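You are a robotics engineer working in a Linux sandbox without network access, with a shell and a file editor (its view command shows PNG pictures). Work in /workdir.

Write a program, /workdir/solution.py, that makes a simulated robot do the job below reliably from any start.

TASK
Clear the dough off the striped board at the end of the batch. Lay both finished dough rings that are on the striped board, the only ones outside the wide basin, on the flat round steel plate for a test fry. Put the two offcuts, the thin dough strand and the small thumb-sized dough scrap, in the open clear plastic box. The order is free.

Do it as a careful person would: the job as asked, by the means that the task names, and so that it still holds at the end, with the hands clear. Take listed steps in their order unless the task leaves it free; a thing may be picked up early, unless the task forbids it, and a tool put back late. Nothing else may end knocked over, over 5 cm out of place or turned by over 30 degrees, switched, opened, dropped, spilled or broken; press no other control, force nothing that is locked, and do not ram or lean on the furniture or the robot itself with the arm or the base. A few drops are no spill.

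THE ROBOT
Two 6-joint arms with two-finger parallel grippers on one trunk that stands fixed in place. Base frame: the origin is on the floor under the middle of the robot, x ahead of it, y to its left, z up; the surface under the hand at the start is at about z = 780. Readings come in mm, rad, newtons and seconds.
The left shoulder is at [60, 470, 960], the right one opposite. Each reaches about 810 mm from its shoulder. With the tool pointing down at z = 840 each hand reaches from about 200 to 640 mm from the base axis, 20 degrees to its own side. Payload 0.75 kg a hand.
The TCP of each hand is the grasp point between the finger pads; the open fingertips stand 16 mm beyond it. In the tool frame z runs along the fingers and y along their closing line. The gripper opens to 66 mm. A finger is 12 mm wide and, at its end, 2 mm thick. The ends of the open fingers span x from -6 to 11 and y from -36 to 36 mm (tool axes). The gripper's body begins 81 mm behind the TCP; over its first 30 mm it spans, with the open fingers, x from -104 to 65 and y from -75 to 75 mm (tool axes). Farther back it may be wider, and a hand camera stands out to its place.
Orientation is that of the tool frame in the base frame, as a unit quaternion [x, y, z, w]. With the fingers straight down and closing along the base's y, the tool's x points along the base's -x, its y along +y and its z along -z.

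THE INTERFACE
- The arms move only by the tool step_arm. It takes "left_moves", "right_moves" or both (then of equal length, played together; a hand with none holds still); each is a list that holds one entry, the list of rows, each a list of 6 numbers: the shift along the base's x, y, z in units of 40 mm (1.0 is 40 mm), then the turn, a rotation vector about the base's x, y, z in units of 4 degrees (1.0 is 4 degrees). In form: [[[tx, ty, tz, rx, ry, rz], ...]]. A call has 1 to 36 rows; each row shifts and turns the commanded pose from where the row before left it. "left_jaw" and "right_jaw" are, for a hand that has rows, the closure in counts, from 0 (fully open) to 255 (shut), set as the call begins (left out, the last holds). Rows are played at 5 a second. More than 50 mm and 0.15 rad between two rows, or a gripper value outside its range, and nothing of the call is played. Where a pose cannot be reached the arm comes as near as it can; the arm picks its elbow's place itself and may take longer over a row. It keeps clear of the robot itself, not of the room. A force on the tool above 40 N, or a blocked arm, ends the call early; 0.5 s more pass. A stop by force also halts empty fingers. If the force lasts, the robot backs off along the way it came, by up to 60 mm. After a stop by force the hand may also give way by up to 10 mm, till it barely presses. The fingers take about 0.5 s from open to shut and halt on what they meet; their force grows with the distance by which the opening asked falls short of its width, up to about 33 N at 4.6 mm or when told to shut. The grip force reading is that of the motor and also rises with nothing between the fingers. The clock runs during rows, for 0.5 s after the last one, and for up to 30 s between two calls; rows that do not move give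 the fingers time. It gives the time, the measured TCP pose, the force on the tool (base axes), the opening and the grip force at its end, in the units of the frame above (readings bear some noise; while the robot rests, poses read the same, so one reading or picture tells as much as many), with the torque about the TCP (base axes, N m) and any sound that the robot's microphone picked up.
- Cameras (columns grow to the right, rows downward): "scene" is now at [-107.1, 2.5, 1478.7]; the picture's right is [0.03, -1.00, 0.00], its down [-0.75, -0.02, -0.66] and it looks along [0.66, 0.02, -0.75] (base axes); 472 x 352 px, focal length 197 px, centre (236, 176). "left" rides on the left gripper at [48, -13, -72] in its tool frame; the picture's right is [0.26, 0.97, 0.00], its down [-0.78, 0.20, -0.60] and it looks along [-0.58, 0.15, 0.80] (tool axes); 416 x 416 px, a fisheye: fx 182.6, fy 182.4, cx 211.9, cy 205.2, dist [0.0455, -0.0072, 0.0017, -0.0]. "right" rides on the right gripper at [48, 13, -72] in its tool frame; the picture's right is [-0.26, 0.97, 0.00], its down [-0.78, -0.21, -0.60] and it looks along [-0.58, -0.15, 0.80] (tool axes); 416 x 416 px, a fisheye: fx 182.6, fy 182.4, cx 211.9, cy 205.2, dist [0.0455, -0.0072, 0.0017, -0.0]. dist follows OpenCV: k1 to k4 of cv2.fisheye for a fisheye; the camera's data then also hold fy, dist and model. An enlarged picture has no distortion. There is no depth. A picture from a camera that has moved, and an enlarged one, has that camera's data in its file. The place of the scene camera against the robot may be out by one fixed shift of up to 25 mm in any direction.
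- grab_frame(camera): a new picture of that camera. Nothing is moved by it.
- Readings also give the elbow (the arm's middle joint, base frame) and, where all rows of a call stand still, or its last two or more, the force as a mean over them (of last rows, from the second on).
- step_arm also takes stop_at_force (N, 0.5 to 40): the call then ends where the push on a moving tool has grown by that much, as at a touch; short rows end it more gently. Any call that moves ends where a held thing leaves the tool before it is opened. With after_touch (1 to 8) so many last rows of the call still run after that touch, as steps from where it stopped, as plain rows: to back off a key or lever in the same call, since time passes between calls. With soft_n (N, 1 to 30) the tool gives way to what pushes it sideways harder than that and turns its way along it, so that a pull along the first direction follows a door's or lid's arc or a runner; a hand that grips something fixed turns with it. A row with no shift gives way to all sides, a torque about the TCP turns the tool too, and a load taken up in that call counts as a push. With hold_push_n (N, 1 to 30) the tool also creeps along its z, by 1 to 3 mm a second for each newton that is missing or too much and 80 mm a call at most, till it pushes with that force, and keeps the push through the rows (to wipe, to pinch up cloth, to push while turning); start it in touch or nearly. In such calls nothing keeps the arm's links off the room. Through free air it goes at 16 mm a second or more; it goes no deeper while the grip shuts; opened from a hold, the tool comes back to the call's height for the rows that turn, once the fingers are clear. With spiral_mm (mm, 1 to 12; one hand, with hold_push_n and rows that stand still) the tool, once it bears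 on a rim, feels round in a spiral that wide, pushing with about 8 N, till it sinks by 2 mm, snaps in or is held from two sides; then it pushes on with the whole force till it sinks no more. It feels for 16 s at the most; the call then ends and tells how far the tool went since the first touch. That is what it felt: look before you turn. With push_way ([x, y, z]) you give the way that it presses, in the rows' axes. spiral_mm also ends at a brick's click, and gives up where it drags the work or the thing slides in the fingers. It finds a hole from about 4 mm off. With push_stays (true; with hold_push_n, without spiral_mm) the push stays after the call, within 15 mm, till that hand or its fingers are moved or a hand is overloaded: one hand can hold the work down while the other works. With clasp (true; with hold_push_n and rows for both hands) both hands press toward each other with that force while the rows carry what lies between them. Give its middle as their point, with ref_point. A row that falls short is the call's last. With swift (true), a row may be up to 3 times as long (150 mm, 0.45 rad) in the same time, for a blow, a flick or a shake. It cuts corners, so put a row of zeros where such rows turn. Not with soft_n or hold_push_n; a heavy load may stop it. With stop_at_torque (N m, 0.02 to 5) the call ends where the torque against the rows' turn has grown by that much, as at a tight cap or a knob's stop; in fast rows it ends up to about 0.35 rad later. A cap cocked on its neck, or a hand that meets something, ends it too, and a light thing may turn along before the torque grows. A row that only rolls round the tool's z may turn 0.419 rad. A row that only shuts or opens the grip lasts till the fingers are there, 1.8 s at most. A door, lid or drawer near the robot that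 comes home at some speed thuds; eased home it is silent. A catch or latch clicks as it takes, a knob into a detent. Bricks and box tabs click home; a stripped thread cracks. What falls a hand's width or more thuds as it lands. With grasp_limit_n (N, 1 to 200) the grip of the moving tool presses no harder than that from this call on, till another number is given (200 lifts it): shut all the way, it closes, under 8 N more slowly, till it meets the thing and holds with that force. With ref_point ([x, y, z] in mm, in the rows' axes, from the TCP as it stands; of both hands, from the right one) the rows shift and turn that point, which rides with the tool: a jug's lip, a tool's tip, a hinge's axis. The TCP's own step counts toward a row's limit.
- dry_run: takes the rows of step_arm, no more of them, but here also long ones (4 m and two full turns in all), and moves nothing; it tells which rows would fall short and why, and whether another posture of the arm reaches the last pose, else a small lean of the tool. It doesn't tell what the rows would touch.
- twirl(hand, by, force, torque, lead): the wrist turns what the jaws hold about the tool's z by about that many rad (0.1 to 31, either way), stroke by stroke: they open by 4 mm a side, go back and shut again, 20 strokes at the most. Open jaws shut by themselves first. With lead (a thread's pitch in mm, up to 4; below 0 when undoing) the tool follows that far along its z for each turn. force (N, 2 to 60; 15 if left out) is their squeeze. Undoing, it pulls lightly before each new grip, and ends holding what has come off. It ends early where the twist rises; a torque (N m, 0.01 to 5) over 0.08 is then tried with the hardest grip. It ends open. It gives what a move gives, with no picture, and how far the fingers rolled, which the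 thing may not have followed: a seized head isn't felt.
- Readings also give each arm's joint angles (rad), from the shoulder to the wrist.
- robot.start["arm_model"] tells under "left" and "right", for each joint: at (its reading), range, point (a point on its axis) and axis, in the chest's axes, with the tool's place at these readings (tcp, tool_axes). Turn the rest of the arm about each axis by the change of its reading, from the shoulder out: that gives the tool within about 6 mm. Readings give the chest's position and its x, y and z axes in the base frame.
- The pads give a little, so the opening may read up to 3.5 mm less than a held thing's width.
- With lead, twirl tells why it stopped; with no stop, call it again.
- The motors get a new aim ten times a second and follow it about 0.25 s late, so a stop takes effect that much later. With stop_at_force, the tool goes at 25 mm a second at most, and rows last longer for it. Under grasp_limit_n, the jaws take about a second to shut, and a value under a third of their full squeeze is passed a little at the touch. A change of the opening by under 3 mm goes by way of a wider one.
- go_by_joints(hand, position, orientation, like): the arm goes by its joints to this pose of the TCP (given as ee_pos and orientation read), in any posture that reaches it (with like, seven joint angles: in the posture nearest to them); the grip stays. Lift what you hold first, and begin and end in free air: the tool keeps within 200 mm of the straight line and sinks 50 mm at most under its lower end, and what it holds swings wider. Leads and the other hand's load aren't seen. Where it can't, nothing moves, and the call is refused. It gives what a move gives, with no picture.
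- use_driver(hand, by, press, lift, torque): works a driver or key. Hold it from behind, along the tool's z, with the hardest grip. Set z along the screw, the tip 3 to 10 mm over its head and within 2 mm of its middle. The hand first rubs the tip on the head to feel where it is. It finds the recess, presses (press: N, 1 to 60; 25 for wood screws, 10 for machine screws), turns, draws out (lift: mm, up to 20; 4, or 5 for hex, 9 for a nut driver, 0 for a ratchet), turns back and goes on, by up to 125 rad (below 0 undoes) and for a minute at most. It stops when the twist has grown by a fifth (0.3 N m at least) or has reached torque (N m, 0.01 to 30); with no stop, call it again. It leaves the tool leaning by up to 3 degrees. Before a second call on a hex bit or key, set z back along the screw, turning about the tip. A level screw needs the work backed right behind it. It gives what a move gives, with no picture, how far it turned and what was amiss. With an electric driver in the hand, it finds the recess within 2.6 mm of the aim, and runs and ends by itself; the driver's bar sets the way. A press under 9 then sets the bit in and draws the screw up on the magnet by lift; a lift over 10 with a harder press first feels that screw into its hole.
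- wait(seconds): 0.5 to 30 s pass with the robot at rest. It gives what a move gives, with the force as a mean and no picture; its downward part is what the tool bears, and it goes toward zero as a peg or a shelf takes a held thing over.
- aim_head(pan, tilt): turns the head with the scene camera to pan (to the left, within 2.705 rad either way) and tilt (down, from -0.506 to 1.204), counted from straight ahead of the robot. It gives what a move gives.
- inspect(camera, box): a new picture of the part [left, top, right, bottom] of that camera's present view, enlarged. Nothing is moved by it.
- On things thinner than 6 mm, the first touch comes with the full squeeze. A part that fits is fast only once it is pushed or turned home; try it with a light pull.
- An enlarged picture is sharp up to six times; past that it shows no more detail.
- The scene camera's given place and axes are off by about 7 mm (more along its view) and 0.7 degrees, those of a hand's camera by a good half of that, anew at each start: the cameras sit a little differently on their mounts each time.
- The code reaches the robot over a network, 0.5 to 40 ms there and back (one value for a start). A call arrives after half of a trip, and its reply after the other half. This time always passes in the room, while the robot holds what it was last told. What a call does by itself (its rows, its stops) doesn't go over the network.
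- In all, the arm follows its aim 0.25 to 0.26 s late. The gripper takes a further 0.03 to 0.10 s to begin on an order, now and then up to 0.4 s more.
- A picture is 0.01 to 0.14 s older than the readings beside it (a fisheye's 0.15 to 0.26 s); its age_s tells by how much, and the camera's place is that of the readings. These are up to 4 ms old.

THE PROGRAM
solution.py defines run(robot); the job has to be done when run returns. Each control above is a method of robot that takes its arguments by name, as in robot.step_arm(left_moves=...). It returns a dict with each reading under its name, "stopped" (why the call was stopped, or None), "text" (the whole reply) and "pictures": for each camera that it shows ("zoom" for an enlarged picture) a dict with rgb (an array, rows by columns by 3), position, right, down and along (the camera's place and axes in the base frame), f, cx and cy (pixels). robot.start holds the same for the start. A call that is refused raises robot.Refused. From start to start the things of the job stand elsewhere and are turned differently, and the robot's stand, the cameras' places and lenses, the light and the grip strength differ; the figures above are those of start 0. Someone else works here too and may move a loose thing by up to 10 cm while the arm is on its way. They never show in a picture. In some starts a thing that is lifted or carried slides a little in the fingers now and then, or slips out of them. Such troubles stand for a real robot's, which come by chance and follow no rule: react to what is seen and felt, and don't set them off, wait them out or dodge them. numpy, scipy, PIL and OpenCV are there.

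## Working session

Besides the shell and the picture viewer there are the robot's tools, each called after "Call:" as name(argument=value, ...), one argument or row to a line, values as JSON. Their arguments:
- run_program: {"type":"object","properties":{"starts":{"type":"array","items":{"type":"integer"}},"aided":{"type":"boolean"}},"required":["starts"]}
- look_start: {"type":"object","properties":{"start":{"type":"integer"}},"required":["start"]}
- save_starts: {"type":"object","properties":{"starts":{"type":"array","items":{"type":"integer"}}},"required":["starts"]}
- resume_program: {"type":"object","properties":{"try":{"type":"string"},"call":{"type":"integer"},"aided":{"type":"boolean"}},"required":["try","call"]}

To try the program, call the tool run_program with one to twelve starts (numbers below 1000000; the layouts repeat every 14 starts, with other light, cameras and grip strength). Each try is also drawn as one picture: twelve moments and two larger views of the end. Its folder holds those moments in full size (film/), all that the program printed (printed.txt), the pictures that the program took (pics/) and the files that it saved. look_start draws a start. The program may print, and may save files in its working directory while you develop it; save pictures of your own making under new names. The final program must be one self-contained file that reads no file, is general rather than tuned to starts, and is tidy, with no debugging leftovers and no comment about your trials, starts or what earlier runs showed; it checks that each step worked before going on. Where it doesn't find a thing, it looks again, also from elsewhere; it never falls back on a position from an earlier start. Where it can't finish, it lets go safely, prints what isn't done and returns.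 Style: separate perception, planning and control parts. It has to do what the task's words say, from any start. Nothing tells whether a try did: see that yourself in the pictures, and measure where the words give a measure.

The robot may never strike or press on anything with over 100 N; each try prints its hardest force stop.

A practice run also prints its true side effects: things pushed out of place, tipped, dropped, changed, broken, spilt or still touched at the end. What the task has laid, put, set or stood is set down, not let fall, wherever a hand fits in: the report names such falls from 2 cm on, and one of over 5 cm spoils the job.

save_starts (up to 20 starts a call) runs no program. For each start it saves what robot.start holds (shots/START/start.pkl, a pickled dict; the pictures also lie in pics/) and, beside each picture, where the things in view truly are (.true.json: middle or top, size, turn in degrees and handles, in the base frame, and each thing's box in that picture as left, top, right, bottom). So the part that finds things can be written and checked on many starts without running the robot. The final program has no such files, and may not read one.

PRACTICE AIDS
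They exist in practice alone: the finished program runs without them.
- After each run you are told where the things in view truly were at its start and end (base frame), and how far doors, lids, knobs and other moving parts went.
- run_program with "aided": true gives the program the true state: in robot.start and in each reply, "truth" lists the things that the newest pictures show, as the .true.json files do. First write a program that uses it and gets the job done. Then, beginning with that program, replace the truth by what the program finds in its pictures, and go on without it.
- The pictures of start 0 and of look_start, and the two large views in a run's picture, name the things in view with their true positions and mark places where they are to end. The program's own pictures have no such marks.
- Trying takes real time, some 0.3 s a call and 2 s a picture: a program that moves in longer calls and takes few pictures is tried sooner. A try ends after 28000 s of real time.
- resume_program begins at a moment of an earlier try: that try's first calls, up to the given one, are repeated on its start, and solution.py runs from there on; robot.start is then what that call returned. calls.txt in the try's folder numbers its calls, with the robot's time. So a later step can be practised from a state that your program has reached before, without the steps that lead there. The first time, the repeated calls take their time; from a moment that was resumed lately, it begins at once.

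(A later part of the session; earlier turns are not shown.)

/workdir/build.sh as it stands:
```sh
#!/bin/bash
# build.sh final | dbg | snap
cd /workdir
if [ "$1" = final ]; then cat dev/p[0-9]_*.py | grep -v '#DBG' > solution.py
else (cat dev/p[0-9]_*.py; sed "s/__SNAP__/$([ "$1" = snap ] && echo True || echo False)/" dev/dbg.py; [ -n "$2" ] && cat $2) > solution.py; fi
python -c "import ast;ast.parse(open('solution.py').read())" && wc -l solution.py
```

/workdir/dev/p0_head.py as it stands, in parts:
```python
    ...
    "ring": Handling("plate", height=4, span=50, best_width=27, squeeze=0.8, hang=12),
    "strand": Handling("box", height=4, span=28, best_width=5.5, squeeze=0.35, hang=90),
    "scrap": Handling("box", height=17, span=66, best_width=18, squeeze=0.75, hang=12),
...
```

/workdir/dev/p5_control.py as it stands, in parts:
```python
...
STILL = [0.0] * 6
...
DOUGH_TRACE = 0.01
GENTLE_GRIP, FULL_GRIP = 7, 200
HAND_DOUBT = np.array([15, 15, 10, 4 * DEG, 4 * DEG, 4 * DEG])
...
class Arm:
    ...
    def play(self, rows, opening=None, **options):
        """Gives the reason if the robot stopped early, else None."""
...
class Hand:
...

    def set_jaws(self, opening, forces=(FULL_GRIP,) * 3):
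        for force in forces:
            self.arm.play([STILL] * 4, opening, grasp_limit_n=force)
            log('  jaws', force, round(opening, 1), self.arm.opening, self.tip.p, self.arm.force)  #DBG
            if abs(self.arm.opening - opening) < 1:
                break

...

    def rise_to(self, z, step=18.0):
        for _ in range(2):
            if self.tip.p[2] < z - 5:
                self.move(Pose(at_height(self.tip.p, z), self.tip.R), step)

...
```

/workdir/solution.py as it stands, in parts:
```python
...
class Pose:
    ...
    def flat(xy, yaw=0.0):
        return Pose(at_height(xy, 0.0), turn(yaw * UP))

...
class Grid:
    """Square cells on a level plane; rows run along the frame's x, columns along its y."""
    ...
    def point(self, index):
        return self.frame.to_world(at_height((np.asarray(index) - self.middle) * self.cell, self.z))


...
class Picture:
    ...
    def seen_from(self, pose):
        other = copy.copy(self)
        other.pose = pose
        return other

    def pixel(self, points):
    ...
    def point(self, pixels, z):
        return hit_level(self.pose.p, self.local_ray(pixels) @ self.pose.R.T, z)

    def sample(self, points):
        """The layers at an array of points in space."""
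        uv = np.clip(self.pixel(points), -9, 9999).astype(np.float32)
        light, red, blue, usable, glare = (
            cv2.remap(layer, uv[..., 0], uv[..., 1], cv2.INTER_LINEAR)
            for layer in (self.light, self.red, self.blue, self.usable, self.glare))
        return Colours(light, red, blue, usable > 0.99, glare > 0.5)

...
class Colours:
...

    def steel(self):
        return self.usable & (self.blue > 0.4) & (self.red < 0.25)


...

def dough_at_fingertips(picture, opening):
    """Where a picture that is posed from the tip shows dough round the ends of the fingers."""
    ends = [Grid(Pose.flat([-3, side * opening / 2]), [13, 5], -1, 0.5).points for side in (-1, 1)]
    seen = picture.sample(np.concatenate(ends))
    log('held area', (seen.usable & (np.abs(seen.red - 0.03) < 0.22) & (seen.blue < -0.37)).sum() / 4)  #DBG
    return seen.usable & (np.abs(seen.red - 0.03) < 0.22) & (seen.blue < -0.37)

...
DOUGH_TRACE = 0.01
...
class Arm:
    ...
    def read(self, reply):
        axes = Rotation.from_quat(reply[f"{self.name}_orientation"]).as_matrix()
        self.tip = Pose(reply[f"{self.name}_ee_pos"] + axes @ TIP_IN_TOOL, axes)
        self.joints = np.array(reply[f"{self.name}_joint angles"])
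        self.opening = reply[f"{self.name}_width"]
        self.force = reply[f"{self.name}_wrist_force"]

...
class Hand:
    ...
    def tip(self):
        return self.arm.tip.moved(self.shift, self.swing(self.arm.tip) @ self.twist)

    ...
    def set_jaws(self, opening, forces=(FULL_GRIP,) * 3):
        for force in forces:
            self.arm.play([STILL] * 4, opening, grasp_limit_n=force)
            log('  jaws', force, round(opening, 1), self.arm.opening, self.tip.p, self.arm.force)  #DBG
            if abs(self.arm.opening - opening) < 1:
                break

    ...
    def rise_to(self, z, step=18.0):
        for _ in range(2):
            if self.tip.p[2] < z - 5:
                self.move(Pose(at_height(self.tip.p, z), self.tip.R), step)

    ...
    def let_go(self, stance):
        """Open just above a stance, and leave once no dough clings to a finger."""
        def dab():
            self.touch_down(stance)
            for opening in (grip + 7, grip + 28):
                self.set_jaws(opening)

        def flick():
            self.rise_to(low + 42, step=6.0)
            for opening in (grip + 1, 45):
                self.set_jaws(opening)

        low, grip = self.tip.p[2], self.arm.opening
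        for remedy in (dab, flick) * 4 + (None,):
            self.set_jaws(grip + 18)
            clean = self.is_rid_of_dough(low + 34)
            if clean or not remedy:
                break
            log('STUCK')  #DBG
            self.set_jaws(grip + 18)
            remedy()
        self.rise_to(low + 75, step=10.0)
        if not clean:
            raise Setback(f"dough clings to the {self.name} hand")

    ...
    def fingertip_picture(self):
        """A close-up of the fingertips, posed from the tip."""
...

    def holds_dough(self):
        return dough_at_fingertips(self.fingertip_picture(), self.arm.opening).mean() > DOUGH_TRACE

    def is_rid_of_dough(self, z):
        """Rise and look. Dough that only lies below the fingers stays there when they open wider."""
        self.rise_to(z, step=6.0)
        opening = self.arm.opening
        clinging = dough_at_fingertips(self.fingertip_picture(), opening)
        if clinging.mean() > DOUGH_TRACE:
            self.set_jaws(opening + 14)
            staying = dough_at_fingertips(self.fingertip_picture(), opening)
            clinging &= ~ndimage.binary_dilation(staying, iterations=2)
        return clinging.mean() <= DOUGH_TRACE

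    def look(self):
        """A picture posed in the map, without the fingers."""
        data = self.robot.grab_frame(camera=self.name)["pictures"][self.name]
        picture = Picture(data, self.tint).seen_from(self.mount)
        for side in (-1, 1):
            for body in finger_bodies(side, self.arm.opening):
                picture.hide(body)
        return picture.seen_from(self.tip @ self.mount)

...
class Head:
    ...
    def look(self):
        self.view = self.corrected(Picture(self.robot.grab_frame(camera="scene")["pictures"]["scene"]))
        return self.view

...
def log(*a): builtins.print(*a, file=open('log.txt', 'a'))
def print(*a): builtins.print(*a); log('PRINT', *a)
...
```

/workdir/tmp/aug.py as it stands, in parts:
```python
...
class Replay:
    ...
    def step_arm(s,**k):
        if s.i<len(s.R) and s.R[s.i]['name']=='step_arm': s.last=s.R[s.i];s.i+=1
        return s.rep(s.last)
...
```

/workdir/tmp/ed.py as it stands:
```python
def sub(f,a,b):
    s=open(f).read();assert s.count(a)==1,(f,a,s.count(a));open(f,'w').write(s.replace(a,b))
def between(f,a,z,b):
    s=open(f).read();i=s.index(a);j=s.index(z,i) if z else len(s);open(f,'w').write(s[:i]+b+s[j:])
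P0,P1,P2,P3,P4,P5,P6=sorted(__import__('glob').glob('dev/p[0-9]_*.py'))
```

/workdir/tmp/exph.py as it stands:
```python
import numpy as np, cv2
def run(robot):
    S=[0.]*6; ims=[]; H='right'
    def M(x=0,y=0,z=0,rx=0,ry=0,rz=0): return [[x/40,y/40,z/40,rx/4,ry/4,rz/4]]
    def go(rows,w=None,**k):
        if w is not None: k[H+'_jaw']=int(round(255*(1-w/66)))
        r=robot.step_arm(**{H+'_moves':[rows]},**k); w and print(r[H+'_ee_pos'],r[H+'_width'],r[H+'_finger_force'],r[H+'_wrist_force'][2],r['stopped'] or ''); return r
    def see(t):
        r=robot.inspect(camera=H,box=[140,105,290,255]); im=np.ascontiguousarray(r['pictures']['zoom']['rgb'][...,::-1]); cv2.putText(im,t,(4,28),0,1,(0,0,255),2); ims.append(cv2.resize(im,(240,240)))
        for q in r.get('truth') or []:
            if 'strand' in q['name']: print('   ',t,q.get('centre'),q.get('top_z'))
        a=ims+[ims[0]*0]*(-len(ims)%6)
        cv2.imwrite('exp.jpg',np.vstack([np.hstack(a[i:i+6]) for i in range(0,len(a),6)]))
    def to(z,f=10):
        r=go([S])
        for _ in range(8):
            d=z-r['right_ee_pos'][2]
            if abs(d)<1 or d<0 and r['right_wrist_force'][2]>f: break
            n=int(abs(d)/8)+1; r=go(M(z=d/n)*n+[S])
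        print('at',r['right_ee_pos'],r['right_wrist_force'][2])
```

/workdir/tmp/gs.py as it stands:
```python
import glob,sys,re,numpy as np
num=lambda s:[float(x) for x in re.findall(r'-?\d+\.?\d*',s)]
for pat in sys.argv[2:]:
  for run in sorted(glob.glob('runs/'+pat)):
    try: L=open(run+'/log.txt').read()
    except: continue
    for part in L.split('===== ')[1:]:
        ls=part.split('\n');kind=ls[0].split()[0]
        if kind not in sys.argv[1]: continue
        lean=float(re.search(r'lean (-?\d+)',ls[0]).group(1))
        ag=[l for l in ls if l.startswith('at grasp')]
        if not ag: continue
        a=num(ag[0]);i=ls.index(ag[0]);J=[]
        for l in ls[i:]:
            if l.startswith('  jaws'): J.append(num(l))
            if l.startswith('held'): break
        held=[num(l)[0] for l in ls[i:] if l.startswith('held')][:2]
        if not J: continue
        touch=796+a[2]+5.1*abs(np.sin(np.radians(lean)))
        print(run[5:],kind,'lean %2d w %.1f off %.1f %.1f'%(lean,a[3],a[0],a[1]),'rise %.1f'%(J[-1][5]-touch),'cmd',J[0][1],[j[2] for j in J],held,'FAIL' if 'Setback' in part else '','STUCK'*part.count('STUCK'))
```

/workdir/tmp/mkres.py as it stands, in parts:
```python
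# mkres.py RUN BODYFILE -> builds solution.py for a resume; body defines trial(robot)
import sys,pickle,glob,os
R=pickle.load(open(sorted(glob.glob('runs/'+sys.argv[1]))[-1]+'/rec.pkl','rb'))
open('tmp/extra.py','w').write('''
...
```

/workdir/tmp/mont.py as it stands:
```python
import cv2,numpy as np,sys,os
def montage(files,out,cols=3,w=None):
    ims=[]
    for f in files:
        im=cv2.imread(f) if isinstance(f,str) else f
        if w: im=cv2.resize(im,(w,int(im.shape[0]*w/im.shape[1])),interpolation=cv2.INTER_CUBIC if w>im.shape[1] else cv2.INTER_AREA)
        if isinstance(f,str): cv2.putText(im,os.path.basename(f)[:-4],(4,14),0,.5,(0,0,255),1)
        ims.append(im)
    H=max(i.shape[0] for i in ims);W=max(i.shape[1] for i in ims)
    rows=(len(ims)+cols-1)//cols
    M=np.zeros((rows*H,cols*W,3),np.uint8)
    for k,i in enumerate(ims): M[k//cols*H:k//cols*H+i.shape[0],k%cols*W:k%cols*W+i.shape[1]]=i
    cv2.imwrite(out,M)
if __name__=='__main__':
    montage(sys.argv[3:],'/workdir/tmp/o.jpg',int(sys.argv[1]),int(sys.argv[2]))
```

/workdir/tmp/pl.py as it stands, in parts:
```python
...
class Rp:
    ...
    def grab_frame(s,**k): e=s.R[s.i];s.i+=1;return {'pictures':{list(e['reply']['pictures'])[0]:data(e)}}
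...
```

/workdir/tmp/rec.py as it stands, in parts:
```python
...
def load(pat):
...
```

```bash
cd /workdir && cat > tmp/e.py <<'E'
exec(open('tmp/ed.py').read())
between(P3,'def dough_at_fingertips',None,'''def fingertip_patches(opening):
    """Points round the ends of the two fingers, from the tip."""
    return np.concatenate([Grid(Pose.flat([-3, side * opening / 2]), [13, 5], -1, 0.5).points
                           for side in (-1, 1)])

''')
sub(P1,'''    def steel(self):''','''    def dough(self):
        return self.usable & (np.abs(self.red - 0.03) < 0.22) & (self.blue < -0.37)

    def steel(self):''')
between(P5,'    def holds_dough','    def look(self):\n        """A picture','''    def holds_dough(self):
        dough = self.fingertip_picture().sample(fingertip_patches(self.arm.opening)).dough()
        log('held area', dough.sum() / 4)  #DBG
        return dough.mean() > DOUGH_TRACE

    def is_rid_of_dough(self, floor):
        """Dough that only lies on the floor below the fingers stays there when they open wider."""
        picture, patches = self.fingertip_picture(), fingertip_patches(self.arm.opening)
        clinging = picture.sample(patches).dough()
        if clinging.mean() > DOUGH_TRACE:
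            below = picture.seen_from(self.tip @ picture.pose).point(picture.pixel(patches), floor + 2)
            self.set_jaws(self.arm.opening + 16)
            picture = self.fingertip_picture()
            staying = picture.seen_from(self.tip @ picture.pose).sample(below).dough()
            log('cling', clinging.sum() / 4, (clinging & ~ndimage.binary_dilation(staying, iterations=2)).sum() / 4)  #DBG
            clinging &= ~ndimage.binary_dilation(staying, iterations=2)
        return clinging.mean() <= DOUGH_TRACE

''')
sub(P5,'''            clean = self.is_rid_of_dough(low + 34)
''','''            self.rise_to(low + 34, step=6.0)
            clean = self.is_rid_of_dough(stance.point[2])
''')
E
python tmp/e.py; cat > tmp/mkexp.py <<'E'
# mkexp.py RUN HAND  < body ; K[i] = kwargs of recorded call i
import sys,pickle,glob
R=pickle.load(open(sorted(glob.glob('runs/'+sys.argv[1]))[-1]+'/rec.pkl','rb'))
K={i:e['kw'] for i,e in enumerate(R) if e['name']=='step_arm' and int(sys.argv[3])<=i<int(sys.argv[3])+12}
s=open('tmp/exph.py').read().replace("H='right'","H=%r"%sys.argv[2]).replace("'right_ee_pos'","H+'_ee_pos'").replace("'right_wrist_force'","H+'_wrist_force'")
s+='''    K=%r
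    def rec(i,**k):
        r=robot.step_arm(**{**K[i],**k}); print(i,r[H+'_ee_pos'],r[H+'_width'],r[H+'_finger_force'],r[H+'_wrist_force'][2],r['stopped'] or '')
'''%K+''.join('    '+l for l in sys.stdin)
open('solution.py','w').write(s)
E
python tmp/mkexp.py 043_start218 left 28 <<'E'
see('before'); rec(33); see('grip')
rows=K[34]['left_moves'][0]; print(np.round(np.array(rows)[:,:3]*40))
rec(34); see('up')
E
```

```text
(no output)
```

Call:
resume_program(
  try="043_start218",
  call=32,
)

```text
start 218: the program ran to its end; ended at 43 s after 5 calls; force stops 0; side effects: none; picture: runs/044_start218/film.png
truly, at the start (base frame, mm): dough ring middle [510.0, 60.0, 798.0]; steel plate top [350.0, 220.0, 784.0], turned -90.0 degrees; dough ring middle [430.0, 60.0, 798.0]; dough strand middle [491.0, -90.0, 798.0]; food box middle [264.0, -142.0, 810.0], turned -86.0 degrees; dough scrap middle [448.0, -171.0, 804.0]; pail lid middle [550.0, 470.0, 1048.0], turned -90.0 degrees; white pail middle [550.0, 470.0, 916.0], turned -90.0 degrees; pail handle middle [486.0, 552.0, 982.0], turned to -0.0 degrees (shut 0.0, open 200.0); steel plate middle [350.0, 220.0, 792.0], turned -90.0 degrees; striped board middle [490.0, -57.0, 788.0], turned -90.0 degrees; hanging ring middle [487.0, 105.0, 785.0], turned to -0.4 degrees (shut -1.0, open 100.0); small steel dish middle [724.0, 350.0, 869.0], turned -90.0 degrees; small steel tin lid middle [723.0, 355.0, 846.0], turned -90.0 degrees; small steel tin middle [723.0, 355.0, 815.0], turned -90.0 degrees
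truly, at the end (base frame, mm): dough ring middle [509.0, 58.0, 798.0]; steel plate top [350.0, 220.0, 784.0], turned -90.0 degrees; dough ring middle [430.0, 60.0, 798.0]; dough strand middle [491.0, -90.0, 798.0]; food box middle [264.0, -142.0, 810.0], turned -86.0 degrees; dough scrap middle [448.0, -171.0, 804.0]; hanging ring middle [487.0, 105.0, 785.0], turned to -0.4 degrees (shut -1.0, open 100.0); striped board middle [490.0, -57.0, 788.0], turned -90.0 degrees; steel plate middle [350.0, 220.0, 792.0], turned -90.0 degrees; dough lump middle [730.0, -162.0, 812.0]; steel mixing bowl middle [735.0, -202.0, 821.0], turned -90.0 degrees; small steel dish middle [724.0, 350.0, 869.0], turned -90.0 degrees; lid middle [350.0, -520.0, 798.0], turned -90.0 degrees; small steel tin lid middle [723.0, 355.0, 846.0], turned -90.0 degrees; small steel tin middle [723.0, 355.0, 815.0], turned -90.0 degrees; wide steel basin middle [913.0, 125.0, 820.0], turned -90.0 degrees
truly, parts that move: pail handle turns from 0 (shut) to 200 (open) degrees: -0 at the start, -0 to -0 on the way, -0 at the end; hanging ring turns from -1 (shut) to 100 (open) degrees: -0.4 at the start, -0.4 to -0.4 on the way, -0.4 at the end
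33 [508.7, 63.4, 815.1] 17.4 0.2 4.1 
[[ 7. -6. 34.]
 [-0.  0.  8.]
 [-0.  0.  8.]
 [-0.  0.  8.]
 [ 0.  0.  0.]]
34 [510.4, 61.6, 845.0] 17.4 0.0 -8.6
```

```bash
cd /workdir && python tmp/mont.py 3 440 runs/044_start218/pics/*zoom.png; ls runs/044_start218/pics | xargs
```

```text
039_zoom.json 039_zoom.png 042_zoom.json 042_zoom.png 044_zoom.json 044_zoom.png
```

View /workdir/tmp/o.jpg

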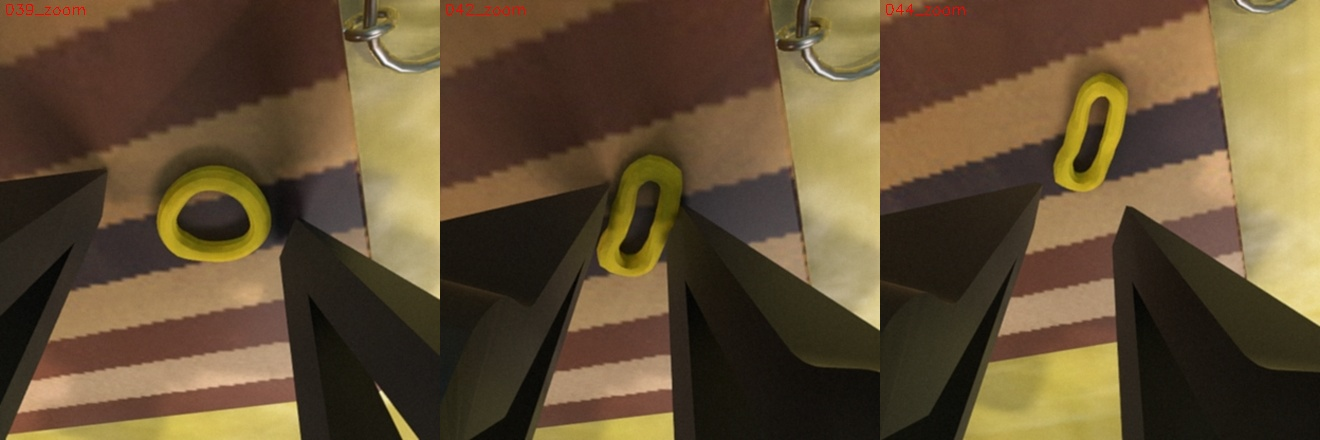

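```bash
cd /workdir && python tmp/mkexp.py 043_start218 left 28 <<'E'
import time
def trace(w0,w,f,n=9):
    robot.step_arm(left_moves=[[S]*4],left_jaw=int(round(255*(1-w0/66))),grasp_limit_n=200)
    t0=robot.wait(seconds=0.5)['time_s']
    r=robot.step_arm(left_moves=[M(z=0.01)],left_jaw=int(round(255*(1-w/66))),grasp_limit_n=f);o=[(r['time_s']-t0,r['left_width'])]
    for i in range(n):
        time.sleep(0.1); r=robot.grab_frame(camera='scene')
        if 'left_width' not in r: print(list(r)); return
        o.append((r['time_s']-t0,r['left_width']))
    print(w0,w,f,'t %.1f-%.1f'%(o[0][0],o[-1][0]),[b for a,b in o],file=open('log.txt','a'))
go(M(z=30)+M(z=10)+[S])
for f in (200,7,3,1): trace(39,17.6,f)
trace(25,17.6,7); trace(25,17.6,3); trace(25,17.6,200)
E
```

```text
(no output)
```

Call:
resume_program(
  try="043_start218",
  call=32,
)

```text
start 218: the program ran to its end; ended at 66 s after 29 calls; force stops 0; side effects: none; picture: runs/045_start218/film.png
truly, at the start (base frame, mm): dough ring middle [510.0, 60.0, 798.0]; steel plate top [350.0, 220.0, 784.0], turned -90.0 degrees; dough ring middle [430.0, 60.0, 798.0]; dough strand middle [491.0, -90.0, 798.0]; food box middle [264.0, -142.0, 810.0], turned -86.0 degrees; dough scrap middle [448.0, -171.0, 804.0]; pail lid middle [550.0, 470.0, 1048.0], turned -90.0 degrees; white pail middle [550.0, 470.0, 916.0], turned -90.0 degrees; pail handle middle [486.0, 552.0, 982.0], turned to -0.0 degrees (shut 0.0, open 200.0); steel plate middle [350.0, 220.0, 792.0], turned -90.0 degrees; striped board middle [490.0, -57.0, 788.0], turned -90.0 degrees; hanging ring middle [487.0, 105.0, 785.0], turned to -0.4 degrees (shut -1.0, open 100.0); small steel dish middle [724.0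, 350.0, 869.0], turned -90.0 degrees; small steel tin lid middle [723.0, 355.0, 846.0], turned -90.0 degrees; small steel tin middle [723.0, 355.0, 815.0], turned -90.0 degrees
truly, at the end (base frame, mm): dough ring middle [510.0, 60.0, 798.0]; steel plate top [350.0, 220.0, 784.0], turned -90.0 degrees; dough ring middle [430.0, 60.0, 798.0]; dough strand middle [491.0, -90.0, 798.0]; food box middle [264.0, -142.0, 810.0], turned -86.0 degrees; dough scrap middle [448.0, -171.0, 804.0]; hanging ring middle [487.0, 105.0, 785.0], turned to -0.4 degrees (shut -1.0, open 100.0); striped board middle [490.0, -57.0, 788.0], turned -90.0 degrees; steel plate middle [350.0, 220.0, 792.0], turned -90.0 degrees; dough lump middle [730.0, -162.0, 812.0]; steel mixing bowl middle [735.0, -202.0, 821.0], turned -90.0 degrees; small steel dish middle [724.0, 350.0, 869.0], turned -90.0 degrees; lid middle [350.0, -520.0, 798.0], turned -90.0 degrees; small steel tin lid middle [723.0, 355.0, 846.0], turned -90.0 degrees; small steel tin middle [723.0, 355.0, 815.0], turned -90.0 degrees; wide steel basin middle [913.0, 125.0, 820.0], turned -90.0 degrees
truly, parts that move: pail handle turns from 0 (shut) to 200 (open) degrees: -0 at the start, -0 to -0 on the way, -0 at the end; hanging ring turns from -1 (shut) to 100 (open) degrees: -0.4 at the start, -0.4 to -0.4 on the way, -0.4 at the end
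['stopped', 'text', 'taken', 'pictures']
['stopped', 'text', 'taken', 'pictures']
['stopped', 'text', 'taken', 'pictures']
['stopped', 'text', 'taken', 'pictures']
['stopped', 'text', 'taken', 'pictures']
['stopped', 'text', 'taken', 'pictures']
['stopped', 'text', 'taken', 'pictures']
```

```bash
cd /workdir && cat runs/045*/log.txt
```

```text
cat: 'runs/045*/log.txt': No such file or directory
```

```bash
cd /workdir && python tmp/mkexp.py 043_start218 left 28 <<'E'
J=lambda w:int(round(255*(1-w/66)))
def trace(w0,w,f):
    o=[]
    for n in (1,2,3,4,5,7,10):
        t0=robot.step_arm(left_moves=[[S]*4],left_jaw=J(w0),grasp_limit_n=200)['time_s']
        r=robot.step_arm(left_moves=[M(rz=0.3 if n%2 else -0.3)*n],left_jaw=J(w),grasp_limit_n=f);o.append('%.1f:%.1f'%(r['time_s']-t0,r['left_width']))
    print(w0,w,f,*o,file=open('log.txt','a'))
go(M(z=30)+M(z=10)+[S])
for f in (200,14,7,5,3,1): trace(39,17.6,f)
for f in (200,7,3): trace(25,17.6,f)
for f in (200,7,3): trace(21,17.6,f)
E
```

```text
(no output)
```

Call:
resume_program(
  try="043_start218",
  call=32,
)

```text
start 218: the program ran to its end; ended at 294 s after 169 calls; force stops 0; side effects: none; picture: runs/046_start218/film.png
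truly, at the start (base frame, mm): dough ring middle [510.0, 60.0, 798.0]; steel plate top [350.0, 220.0, 784.0], turned -90.0 degrees; dough ring middle [430.0, 60.0, 798.0]; dough strand middle [491.0, -90.0, 798.0]; food box middle [264.0, -142.0, 810.0], turned -86.0 degrees; dough scrap middle [448.0, -171.0, 804.0]; pail lid middle [550.0, 470.0, 1048.0], turned -90.0 degrees; white pail middle [550.0, 470.0, 916.0], turned -90.0 degrees; pail handle middle [486.0, 552.0, 982.0], turned to -0.0 degrees (shut 0.0, open 200.0); steel plate middle [350.0, 220.0, 792.0], turned -90.0 degrees; striped board middle [490.0, -57.0, 788.0], turned -90.0 degrees; hanging ring middle [487.0, 105.0, 785.0], turned to -0.4 degrees (shut -1.0, open 100.0); small steel dish middle [724.0, 350.0, 869.0], turned -90.0 degrees; small steel tin lid middle [723.0, 355.0, 846.0], turned -90.0 degrees; small steel tin middle [723.0, 355.0, 815.0], turned -90.0 degrees
truly, at the end (base frame, mm): dough ring middle [510.0, 60.0, 798.0]; steel plate top [350.0, 220.0, 784.0], turned -90.0 degrees; dough ring middle [430.0, 60.0, 798.0]; dough strand middle [491.0, -90.0, 798.0]; food box middle [264.0, -142.0, 810.0], turned -86.0 degrees; dough scrap middle [448.0, -171.0, 804.0]; hanging ring middle [487.0, 105.0, 785.0], turned to -0.4 degrees (shut -1.0, open 100.0); striped board middle [490.0, -57.0, 788.0], turned -90.0 degrees; steel plate middle [350.0, 220.0, 792.0], turned -90.0 degrees; dough lump middle [730.0, -162.0, 812.0]; steel mixing bowl middle [735.0, -202.0, 821.0], turned -90.0 degrees; lid middle [350.0, -520.0, 798.0], turned -90.0 degrees; small steel dish middle [724.0, 350.0, 869.0], turned -90.0 degrees; small steel tin lid middle [723.0, 355.0, 846.0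], turned -90.0 degrees; small steel tin middle [723.0, 355.0, 815.0], turned -90.0 degrees; wide steel basin middle [913.0, 125.0, 820.0], turned -90.0 degrees
truly, parts that move: pail handle turns from 0 (shut) to 200 (open) degrees: -0 at the start, -0 to -0 on the way, -0 at the end; hanging ring turns from -1 (shut) to 100 (open) degrees: -0.4 at the start, -0.4 to -0.4 on the way, -0.4 at the end
```

```bash
cd /workdir && cat runs/046*/log.txt
```

```text
39 17.6 200 1.2:18.0 1.0:18.0 1.1:18.0 1.3:18.0 1.5:18.0 1.9:18.0 2.5:18.0
39 17.6 14 1.2:17.4 0.9:19.1 1.1:19.4 1.5:22.3 2.1:17.1 1.9:17.4 2.5:17.4
39 17.6 7 1.6:18.3 1.0:27.3 1.1:24.4 1.5:18.3 1.6:18.3 1.9:18.8 2.5:18.0
39 17.6 5 1.4:20.9 1.1:23.8 1.1:22.9 1.3:20.0 1.6:18.0 1.9:18.0 2.5:18.0
39 17.6 3 1.2:22.9 1.0:25.8 1.1:22.9 1.3:20.0 1.6:16.8 1.9:16.8 2.5:18.0
39 17.6 1 1.5:20.0 1.0:25.8 1.2:22.9 1.6:16.8 1.7:16.8 1.9:16.8 2.5:16.8
25 17.6 200 1.3:18.0 0.9:18.0 1.1:18.0 1.3:18.0 1.6:18.0 1.9:18.0 2.5:18.0
25 17.6 7 1.2:22.0 1.0:21.5 1.6:18.8 1.9:18.8 2.2:19.4 3.1:19.7 3.1:19.4
25 17.6 3 0.7:18.3 1.6:17.7 1.7:21.8 1.3:18.3 1.5:18.3 1.9:18.3 2.5:18.6
21 17.6 200 1.2:18.0 0.9:18.0 1.1:18.0 1.3:18.0 1.5:18.0 1.9:18.0 2.5:18.0
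21 17.6 7 0.7:18.0 0.9:18.0 1.1:18.0 1.3:18.0 1.5:18.0 1.9:18.0 2.6:18.0
21 17.6 3 1.2:17.1 1.4:17.1 1.6:17.1 1.3:17.1 1.5:17.1 2.5:18.0 2.5:17.1
```

```bash
cd /workdir && python tmp/mkexp.py 043_start218 left 28 <<'E'
for w in (27.7,24.4,21.0,17.6): go([S]*3,w,grasp_limit_n=200); see(str(w))
rec(34); see('up'); go([S]*20); see('later')
E
```

```text
(no output)
```

Call:
resume_program(
  try="043_start218",
  call=32,
)

```text
start 218: the program ran to its end; ended at 49 s after 12 calls; force stops 0; side effects: ring is still touched; picture: runs/047_start218/film.png
truly, at the start (base frame, mm): dough ring middle [510.0, 60.0, 798.0]; steel plate top [350.0, 220.0, 784.0], turned -90.0 degrees; dough ring middle [430.0, 60.0, 798.0]; dough strand middle [491.0, -90.0, 798.0]; food box middle [264.0, -142.0, 810.0], turned -86.0 degrees; dough scrap middle [448.0, -171.0, 804.0]; pail lid middle [550.0, 470.0, 1048.0], turned -90.0 degrees; white pail middle [550.0, 470.0, 916.0], turned -90.0 degrees; pail handle middle [486.0, 552.0, 982.0], turned to -0.0 degrees (shut 0.0, open 200.0); steel plate middle [350.0, 220.0, 792.0], turned -90.0 degrees; striped board middle [490.0, -57.0, 788.0], turned -90.0 degrees; hanging ring middle [487.0, 105.0, 785.0], turned to -0.4 degrees (shut -1.0, open 100.0); small steel dish middle [724.0, 350.0, 869.0], turned -90.0 degrees; small steel tin lid middle [723.0, 355.0, 846.0], turned -90.0 degrees; small steel tin middle [723.0, 355.0, 815.0], turned -90.0 degrees
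truly, at the end (base frame, mm): dough ring middle [511.0, 57.0, 831.0]; steel plate top [350.0, 220.0, 784.0], turned -90.0 degrees; dough ring middle [430.0, 60.0, 798.0]; dough strand middle [491.0, -90.0, 798.0]; food box middle [264.0, -142.0, 810.0], turned -86.0 degrees; dough scrap middle [448.0, -172.0, 804.0]; hanging ring middle [487.0, 105.0, 785.0], turned to -0.4 degrees (shut -1.0, open 100.0); striped board middle [490.0, -57.0, 788.0], turned -90.0 degrees; steel plate middle [350.0, 220.0, 792.0], turned -90.0 degrees; dough lump middle [730.0, -162.0, 812.0]; steel mixing bowl middle [735.0, -202.0, 821.0], turned -90.0 degrees; small steel dish middle [724.0, 350.0, 869.0], turned -90.0 degrees; lid middle [350.0, -520.0, 798.0], turned -90.0 degrees; small steel tin lid middle [723.0, 355.0, 846.0], turned -90.0 degrees; small steel tin middle [723.0, 355.0, 815.0], turned -90.0 degrees; wide steel basin middle [913.0, 125.0, 820.0], turned -90.0 degrees
truly, parts that move: pail handle turns from 0 (shut) to 200 (open) degrees: -0 at the start, -0 to -0 on the way, -0 at the end; hanging ring turns from -1 (shut) to 100 (open) degrees: -0.4 at the start, -0.4 to -0.4 on the way, -0.4 at the end
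[510.2, 64.3, 815.0] 28.1 0.5 2.3 
[509.8, 64.8, 815.0] 24.1 0.1 0.5 
[510.2, 64.4, 814.8] 21.2 0.8 7.1 
[509.9, 64.8, 815.0] 18.0 0.0 2.4 
34 [510.6, 63.5, 845.4] 18.0 0.1 -9.7
```

View /workdir/runs/047_start218/exp.jpg

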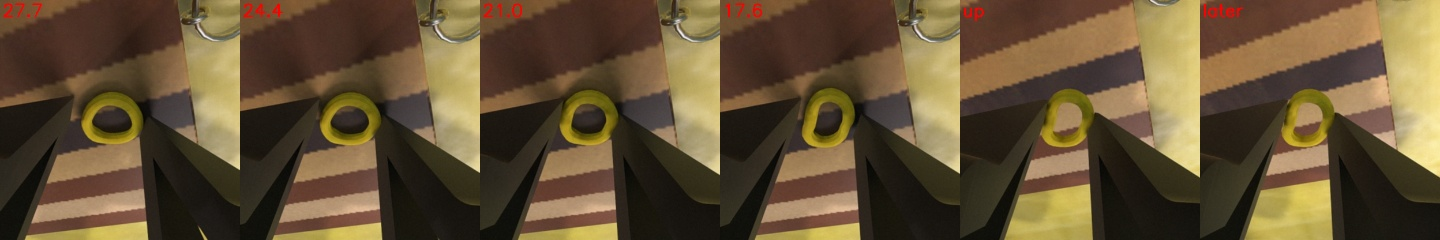

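```bash
cd /workdir && cat > tmp/e.py <<'E'
exec(open('tmp/ed.py').read())
between(P5,'    def set_jaws','    def rise_to','''    def set_jaws(self, opening):
        self.arm.play([STILL] * 3, opening)
        log('  jaws', 200, round(opening, 1), self.arm.opening, self.tip.p, self.arm.force)  #DBG

    def grip(self, opening):
        """Shut in the smallest steps: jaws that overshoot leave the dough dented and loose."""
        for steps in reversed(range(4)):
            self.set_jaws(opening + steps * JAW_STEP)

''')
sub(P5,'GENTLE_GRIP, FULL_GRIP = 7, 200','JAW_STEP = 3.4')
sub(P0,'squeeze=0.35','squeeze=0.38')
sub('tmp/gs.py',"'cmd',J[0][1],[j[2] for j in J]","'cmd',J[-1][1],J[-1][2]")
E
python tmp/e.py; ./build.sh dbg
```

```text
1490 solution.py
```

Call:
run_program(
  starts=[218,453,309,316,497,312,313],
)

```text
start 218: the program ran to its end; ended at 261 s after 232 calls; force stops 0; side effects: none; picture: runs/048_start218/film.png
truly, at the start (base frame, mm): dough ring middle [510.0, 60.0, 798.0]; steel plate top [350.0, 220.0, 784.0], turned -90.0 degrees; dough ring middle [430.0, 60.0, 798.0]; dough strand middle [491.0, -90.0, 798.0]; food box middle [264.0, -142.0, 810.0], turned -86.0 degrees; dough scrap middle [448.0, -171.0, 804.0]; pail lid middle [550.0, 470.0, 1048.0], turned -90.0 degrees; white pail middle [550.0, 470.0, 916.0], turned -90.0 degrees; pail handle middle [486.0, 552.0, 982.0], turned to -0.0 degrees (shut 0.0, open 200.0); steel plate middle [350.0, 220.0, 792.0], turned -90.0 degrees; striped board middle [490.0, -57.0, 788.0], turned -90.0 degrees; hanging ring middle [487.0, 105.0, 785.0], turned to -0.4 degrees (shut -1.0, open 100.0); small steel dish middle [724.0, 350.0, 869.0], turned -90.0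 degrees; small steel tin lid middle [723.0, 355.0, 846.0], turned -90.0 degrees; small steel tin middle [723.0, 355.0, 815.0], turned -90.0 degrees
truly, at the end (base frame, mm): dough ring middle [322.0, 230.0, 786.0]; steel plate top [350.0, 220.0, 784.0], turned -90.0 degrees; dough ring middle [368.0, 207.0, 786.0]; dough strand middle [263.0, -179.0, 788.0]; food box middle [264.0, -142.0, 810.0], turned -86.0 degrees; dough scrap middle [264.0, -124.0, 792.0]; pail lid middle [550.0, 470.0, 1048.0], turned -90.0 degrees; pail handle middle [486.0, 552.0, 982.0], turned to -0.0 degrees (shut 0.0, open 200.0); steel plate middle [350.0, 220.0, 792.0], turned -90.0 degrees; lid middle [350.0, -520.0, 798.0], turned -90.0 degrees; white pail middle [550.0, 470.0, 916.0], turned -90.0 degrees; hanging ring middle [487.0, 105.0, 785.0], turned to -0.4 degrees (shut -1.0, open 100.0)
truly, parts that move: pail handle turns from 0 (shut) to 200 (open) degrees: -0 at the start, -0 to -0 on the way, -0 at the end; hanging ring turns from -1 (shut) to 100 (open) degrees: -0.4 at the start, -0.4 to -0.4 on the way, -0.4 at the end

start 453: the program ran to its end; ended at 246 s after 203 calls; force stops 0; side effects: none; picture: runs/048_start453/film.png
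truly, at the start (base frame, mm): steel plate top [400.0, 220.0, 784.0], turned -90.0 degrees; dough ring middle [480.0, 60.0, 798.0]; dough strand middle [541.0, -90.0, 798.0]; food box middle [362.0, -204.0, 810.0], turned -89.0 degrees; dough scrap middle [498.0, -171.0, 804.0]; striped board middle [540.0, -57.0, 788.0], turned -90.0 degrees; steel plate middle [400.0, 220.0, 792.0], turned -90.0 degrees
truly, at the end (base frame, mm): dough ring middle [378.0, 228.0, 786.0]; steel plate top [399.0, 220.0, 784.0], turned -90.0 degrees; dough ring middle [428.0, 209.0, 786.0]; dough strand middle [362.0, -178.0, 788.0]; food box middle [362.0, -204.0, 810.0], turned -89.0 degrees; dough scrap middle [361.0, -218.0, 793.0]; steel plate middle [399.0, 220.0, 792.0], turned -90.0 degrees; pail lid middle [600.0, 470.0, 1048.0], turned -90.0 degrees; lid middle [400.0, -520.0, 798.0], turned -90.0 degrees; white pail middle [600.0, 470.0, 916.0], turned -90.0 degrees; bottle cap middle [340.0, 750.0, 1028.0], turned -90.0 degrees
truly, parts that move: pail handle turns from 0 (shut) to 200 (open) degrees: -0 at the start, -0 to -0 on the way, -0 at the end; hanging ring turns from -1 (shut) to 100 (open) degrees: -0.4 at the start, -0.4 to -0.4 on the way, -0.4 at the end
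Setback: the strand is not in the fingers
Setback: the strand is not in the fingers

start 309: the program ran to its end; ended at 212 s after 184 calls; force stops 0; side effects: none; picture: runs/048_start309/film.png
truly, at the start (base frame, mm): dough ring middle [510.0, 60.0, 798.0]; steel plate top [350.0, 220.0, 784.0], turned -90.0 degrees; dough ring middle [430.0, 60.0, 798.0]; dough strand middle [491.0, -90.0, 798.0]; food box middle [279.0, -181.0, 810.0], turned -13.0 degrees; dough scrap middle [448.0, -171.0, 804.0]; steel plate middle [350.0, 220.0, 792.0], turned -90.0 degrees; striped board middle [490.0, -57.0, 788.0], turned -90.0 degrees; pail lid middle [550.0, 470.0, 1048.0], turned -90.0 degrees; white pail middle [550.0, 470.0, 916.0], turned -90.0 degrees; lid middle [350.0, -520.0, 798.0], turned -90.0 degrees; pail handle middle [486.0, 552.0, 982.0], turned to -0.0 degrees (shut 0.0, open 200.0)
truly, at the end (base frame, mm): dough ring middle [345.0, 241.0, 793.0]; steel plate top [347.0, 222.0, 784.0], turned -90.0 degrees; dough ring middle [352.0, 186.0, 786.0]; dough strand middle [296.0, -187.0, 787.0]; food box middle [279.0, -181.0, 810.0], turned -13.0 degrees; dough scrap middle [263.0, -177.0, 793.0]; pail lid middle [550.0, 470.0, 1048.0], turned -90.0 degrees; pail handle middle [486.0, 552.0, 982.0], turned to -0.0 degrees (shut 0.0, open 200.0); steel plate middle [347.0, 222.0, 792.0], turned -90.0 degrees; lid middle [350.0, -520.0, 798.0], turned -90.0 degrees; white pail middle [550.0, 470.0, 916.0], turned -90.0 degrees; hanging ring middle [487.0, 105.0, 785.0], turned to -0.4 degrees (shut -1.0, open 100.0)
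truly, parts that move: pail handle turns from 0 (shut) to 200 (open) degrees: -0 at the start, -0 to -0 on the way, -0 at the end; hanging ring turns from -1 (shut) to 100 (open) degrees: -0.4 at the start, -0.5 to -0.4 on the way, -0.4 at the end

start 316: the program ran to its end; ended at 222 s after 195 calls; force stops 0; side effects: none; picture: runs/048_start316/film.png
truly, at the start (base frame, mm): steel plate top [350.0, 220.0, 784.0], turned -90.0 degrees; dough ring middle [430.0, 60.0, 798.0]; dough strand middle [491.0, -90.0, 798.0]; food box middle [264.0, -142.0, 810.0], turned -86.0 degrees; dough scrap middle [448.0, -171.0, 804.0]; steel plate middle [350.0, 220.0, 792.0], turned -90.0 degrees; striped board middle [490.0, -57.0, 788.0], turned -90.0 degrees; pail lid middle [551.0, 469.0, 1048.0], turned -90.0 degrees; white pail middle [551.0, 469.0, 916.0], turned -90.0 degrees; pail handle middle [486.0, 552.0, 982.0], turned to -0.0 degrees (shut 0.0, open 200.0)
truly, at the end (base frame, mm): dough ring middle [325.0, 227.0, 786.0]; steel plate top [351.0, 222.0, 784.0], turned -90.0 degrees; dough ring middle [369.0, 198.0, 789.0]; dough strand middle [252.0, -162.0, 787.0]; food box middle [264.0, -142.0, 810.0], turned -86.0 degrees; dough scrap middle [263.0, -125.0, 793.0]; pail lid middle [551.0, 469.0, 1048.0], turned -90.0 degrees; pail handle middle [486.0, 552.0, 982.0], turned to -0.0 degrees (shut 0.0, open 200.0); steel plate middle [351.0, 222.0, 792.0], turned -90.0 degrees; lid middle [350.0, -520.0, 798.0], turned -90.0 degrees; white pail middle [551.0, 469.0, 916.0], turned -90.0 degrees; hanging ring middle [488.0, 106.0, 785.0], turned to -0.4 degrees (shut -1.0, open 100.0)
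truly, parts that move: pail handle turns from 0 (shut) to 200 (open) degrees: -0 at the start, -0 to -0 on the way, -0 at the end; hanging ring turns from -1 (shut) to 100 (open) degrees: -0.4 at the start, -0.5 to -0.4 on the way, -0.4 at the end

start 497: the program ran to its end; ended at 208 s after 184 calls; force stops 0; side effects: none; picture: runs/048_start497/film.png
truly, at the start (base frame, mm): dough ring middle [510.0, 60.0, 798.0]; steel plate top [350.0, 220.0, 784.0], turned -90.0 degrees; dough strand middle [491.0, -90.0, 798.0]; food box middle [276.0, -220.0, 810.0], turned -109.0 degrees; dough scrap middle [448.0, -171.0, 804.0]; steel plate middle [350.0, 220.0, 792.0], turned -90.0 degrees; striped board middle [490.0, -57.0, 788.0], turned -90.0 degrees; pail lid middle [551.0, 469.0, 1048.0], turned -90.0 degrees; white pail middle [551.0, 469.0, 916.0], turned -90.0 degrees; pail handle middle [486.0, 552.0, 982.0], turned to -0.0 degrees (shut 0.0, open 200.0)
truly, at the end (base frame, mm): dough ring middle [321.0, 223.0, 786.0]; steel plate top [349.0, 220.0, 784.0], turned -90.0 degrees; dough ring middle [378.0, 218.0, 786.0]; dough strand middle [271.0, -238.0, 787.0]; food box middle [276.0, -220.0, 810.0], turned -109.0 degrees; dough scrap middle [282.0, -208.0, 793.0]; pail lid middle [551.0, 469.0, 1048.0], turned -90.0 degrees; pail handle middle [486.0, 552.0, 982.0], turned to -0.0 degrees (shut 0.0, open 200.0); steel plate middle [349.0, 220.0, 792.0], turned -90.0 degrees; lid middle [350.0, -520.0, 798.0], turned -90.0 degrees; white pail middle [551.0, 469.0, 916.0], turned -90.0 degrees; hanging ring middle [487.0, 105.0, 785.0], turned to -0.4 degrees (shut -1.0, open 100.0)
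truly, parts that move: pail handle turns from 0 (shut) to 200 (open) degrees: -0 at the start, -0 to -0 on the way, -0 at the end; hanging ring turns from -1 (shut) to 100 (open) degrees: -0.4 at the start, -0.4 to -0.4 on the way, -0.4 at the end

start 312: the program ran to its end; ended at 726 s after 587 calls; force stops 31, the hardest at 70 N; side effects: food box tipped; food box was pushed out of place; picture: runs/048_start312/film.png
truly, at the start (base frame, mm): steel plate top [350.0, 220.0, 784.0], turned -90.0 degrees; dough ring middle [430.0, 60.0, 798.0]; dough strand middle [491.0, -90.0, 798.0]; food box middle [264.0, -160.0, 810.0], turned 109.0 degrees; dough scrap middle [448.0, -171.0, 804.0]; steel plate middle [350.0, 220.0, 792.0], turned -90.0 degrees; pail lid middle [551.0, 469.0, 1048.0], turned -90.0 degrees; striped board middle [490.0, -57.0, 788.0], turned -90.0 degrees; white pail middle [551.0, 469.0, 916.0], turned -90.0 degrees; pail handle middle [486.0, 552.0, 982.0], turned to -0.0 degrees (shut 0.0, open 200.0); small steel dish middle [724.0, 350.0, 869.0], turned -90.0 degrees; small steel tin lid middle [723.0, 354.0, 846.0], turned -90.0 degrees; small steel tin middle [723.0, 354.0, 815.0], turned -90.0 degrees
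truly, at the end (base frame, mm): dough ring middle [325.0, 225.0, 786.0]; steel plate top [350.0, 220.0, 784.0], turned -90.0 degrees; dough ring middle [377.0, 215.0, 786.0]; dough strand middle [441.0, -382.0, 785.0]; food box middle [293.0, -303.0, 811.0], turned 141.0 degrees; dough scrap middle [297.0, -310.0, 789.0]; pail lid middle [551.0, 469.0, 1048.0], turned -90.0 degrees; pail handle middle [486.0, 552.0, 982.0], turned to -0.0 degrees (shut 0.0, open 200.0); steel plate middle [350.0, 220.0, 792.0], turned -90.0 degrees; lid middle [350.0, -520.0, 798.0], turned -90.0 degrees; white pail middle [551.0, 469.0, 916.0], turned -90.0 degrees; bottle cap middle [290.0, 750.0, 1028.0], turned -90.0 degrees; hanging ring middle [487.0, 106.0, 785.0], turned to -0.4 degrees (shut -1.0, open 100.0)
truly, parts that move: pail handle turns from 0 (shut) to 200 (open) degrees: -0 at the start, -0 to -0 on the way, -0 at the end; hanging ring turns from -1 (shut) to 100 (open) degrees: -0.4 at the start, -0.4 to -0.4 on the way, -0.4 at the end
Setback: the right arm stopped in row 6 (right hand): the force on the tool passed its limit at 40 N (the readings are from after the stop); the commanded pose is now the measured one
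Setback: the right arm stopped in row 6 (right hand): the force on the tool passed its limit at 40 N (the readings are from after the stop); the commanded pose is now the measured one
Setback: the right arm stopped in row 6 (right hand): the force on the tool passed its limit at 41 N (the readings are from after the stop); the commanded pose is now the measured one
Setback: the right arm stopped in row 6 (right hand): the force on the tool passed its limit at 40 N (the readings are from after the stop); the commanded pose is now the measured one
Setback: the right arm stopped in row 6 (right hand): the force on the tool passed its limit at 40 N (the readings are from after the stop); the commanded pose is now the measured one
Setback: the strand is not in the fingers
Setback: the right arm stopped in row 5 (right hand): the force on the tool passed its limit at 42 N (the readings are from after the stop); the commanded pose is now the measured one
Setback: the scrap is not in the fingers
Setback: the right arm stopped in row 14 (right hand): the force on the tool passed its limit at 57 N (the readings are from after the stop); the commanded pose is now the measured one
Setback: the right arm stopped in row 13 (right hand): the force on the tool passed its limit at 47 N (the readings are from after the stop); the commanded pose is now the measured one
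Setback: the strand is not in the fingers
Setback: the strand is not in the fingers
Setback: the strand is not in the fingers
Setback: the strand cannot be held
Not done: a dough strand is not seen at the box.
Not done: a dough scrap is not seen at the box.

start 313: the program ran to its end; ended at 212 s after 182 calls; force stops 0; side effects: none; picture: runs/048_start313/film.png
truly, at the start (base frame, mm): dough ring middle [560.0, 60.0, 798.0]; steel plate top [400.0, 220.0, 784.0], turned -90.0 degrees; dough ring middle [480.0, 60.0, 798.0]; dough strand middle [541.0, -90.0, 798.0]; food box middle [362.0, -204.0, 810.0], turned -89.0 degrees; dough scrap middle [498.0, -171.0, 804.0]; steel plate middle [400.0, 220.0, 792.0], turned -90.0 degrees; striped board middle [540.0, -57.0, 788.0], turned -90.0 degrees; pail lid middle [601.0, 469.0, 1048.0], turned -90.0 degrees
truly, at the end (base frame, mm): dough ring middle [373.0, 232.0, 788.0]; steel plate top [400.0, 220.0, 784.0], turned -90.0 degrees; dough ring middle [415.0, 197.0, 786.0]; dough strand middle [346.0, -196.0, 787.0]; food box middle [362.0, -204.0, 810.0], turned -89.0 degrees; dough scrap middle [363.0, -187.0, 793.0]; steel plate middle [400.0, 220.0, 792.0], turned -90.0 degrees; pail lid middle [601.0, 469.0, 1048.0], turned -90.0 degrees; lid middle [400.0, -520.0, 798.0], turned -90.0 degrees; white pail middle [601.0, 469.0, 916.0], turned -90.0 degrees; bottle cap middle [340.0, 750.0, 1028.0], turned -90.0 degrees
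truly, parts that move: pail handle turns from 0 (shut) to 200 (open) degrees: -0 at the start, -0 to -0 on the way, -0 at the end; hanging ring turns from -1 (shut) to 100 (open) degrees: -0.4 at the start, -0.4 to -0.4 on the way, -0.4 at the end
```

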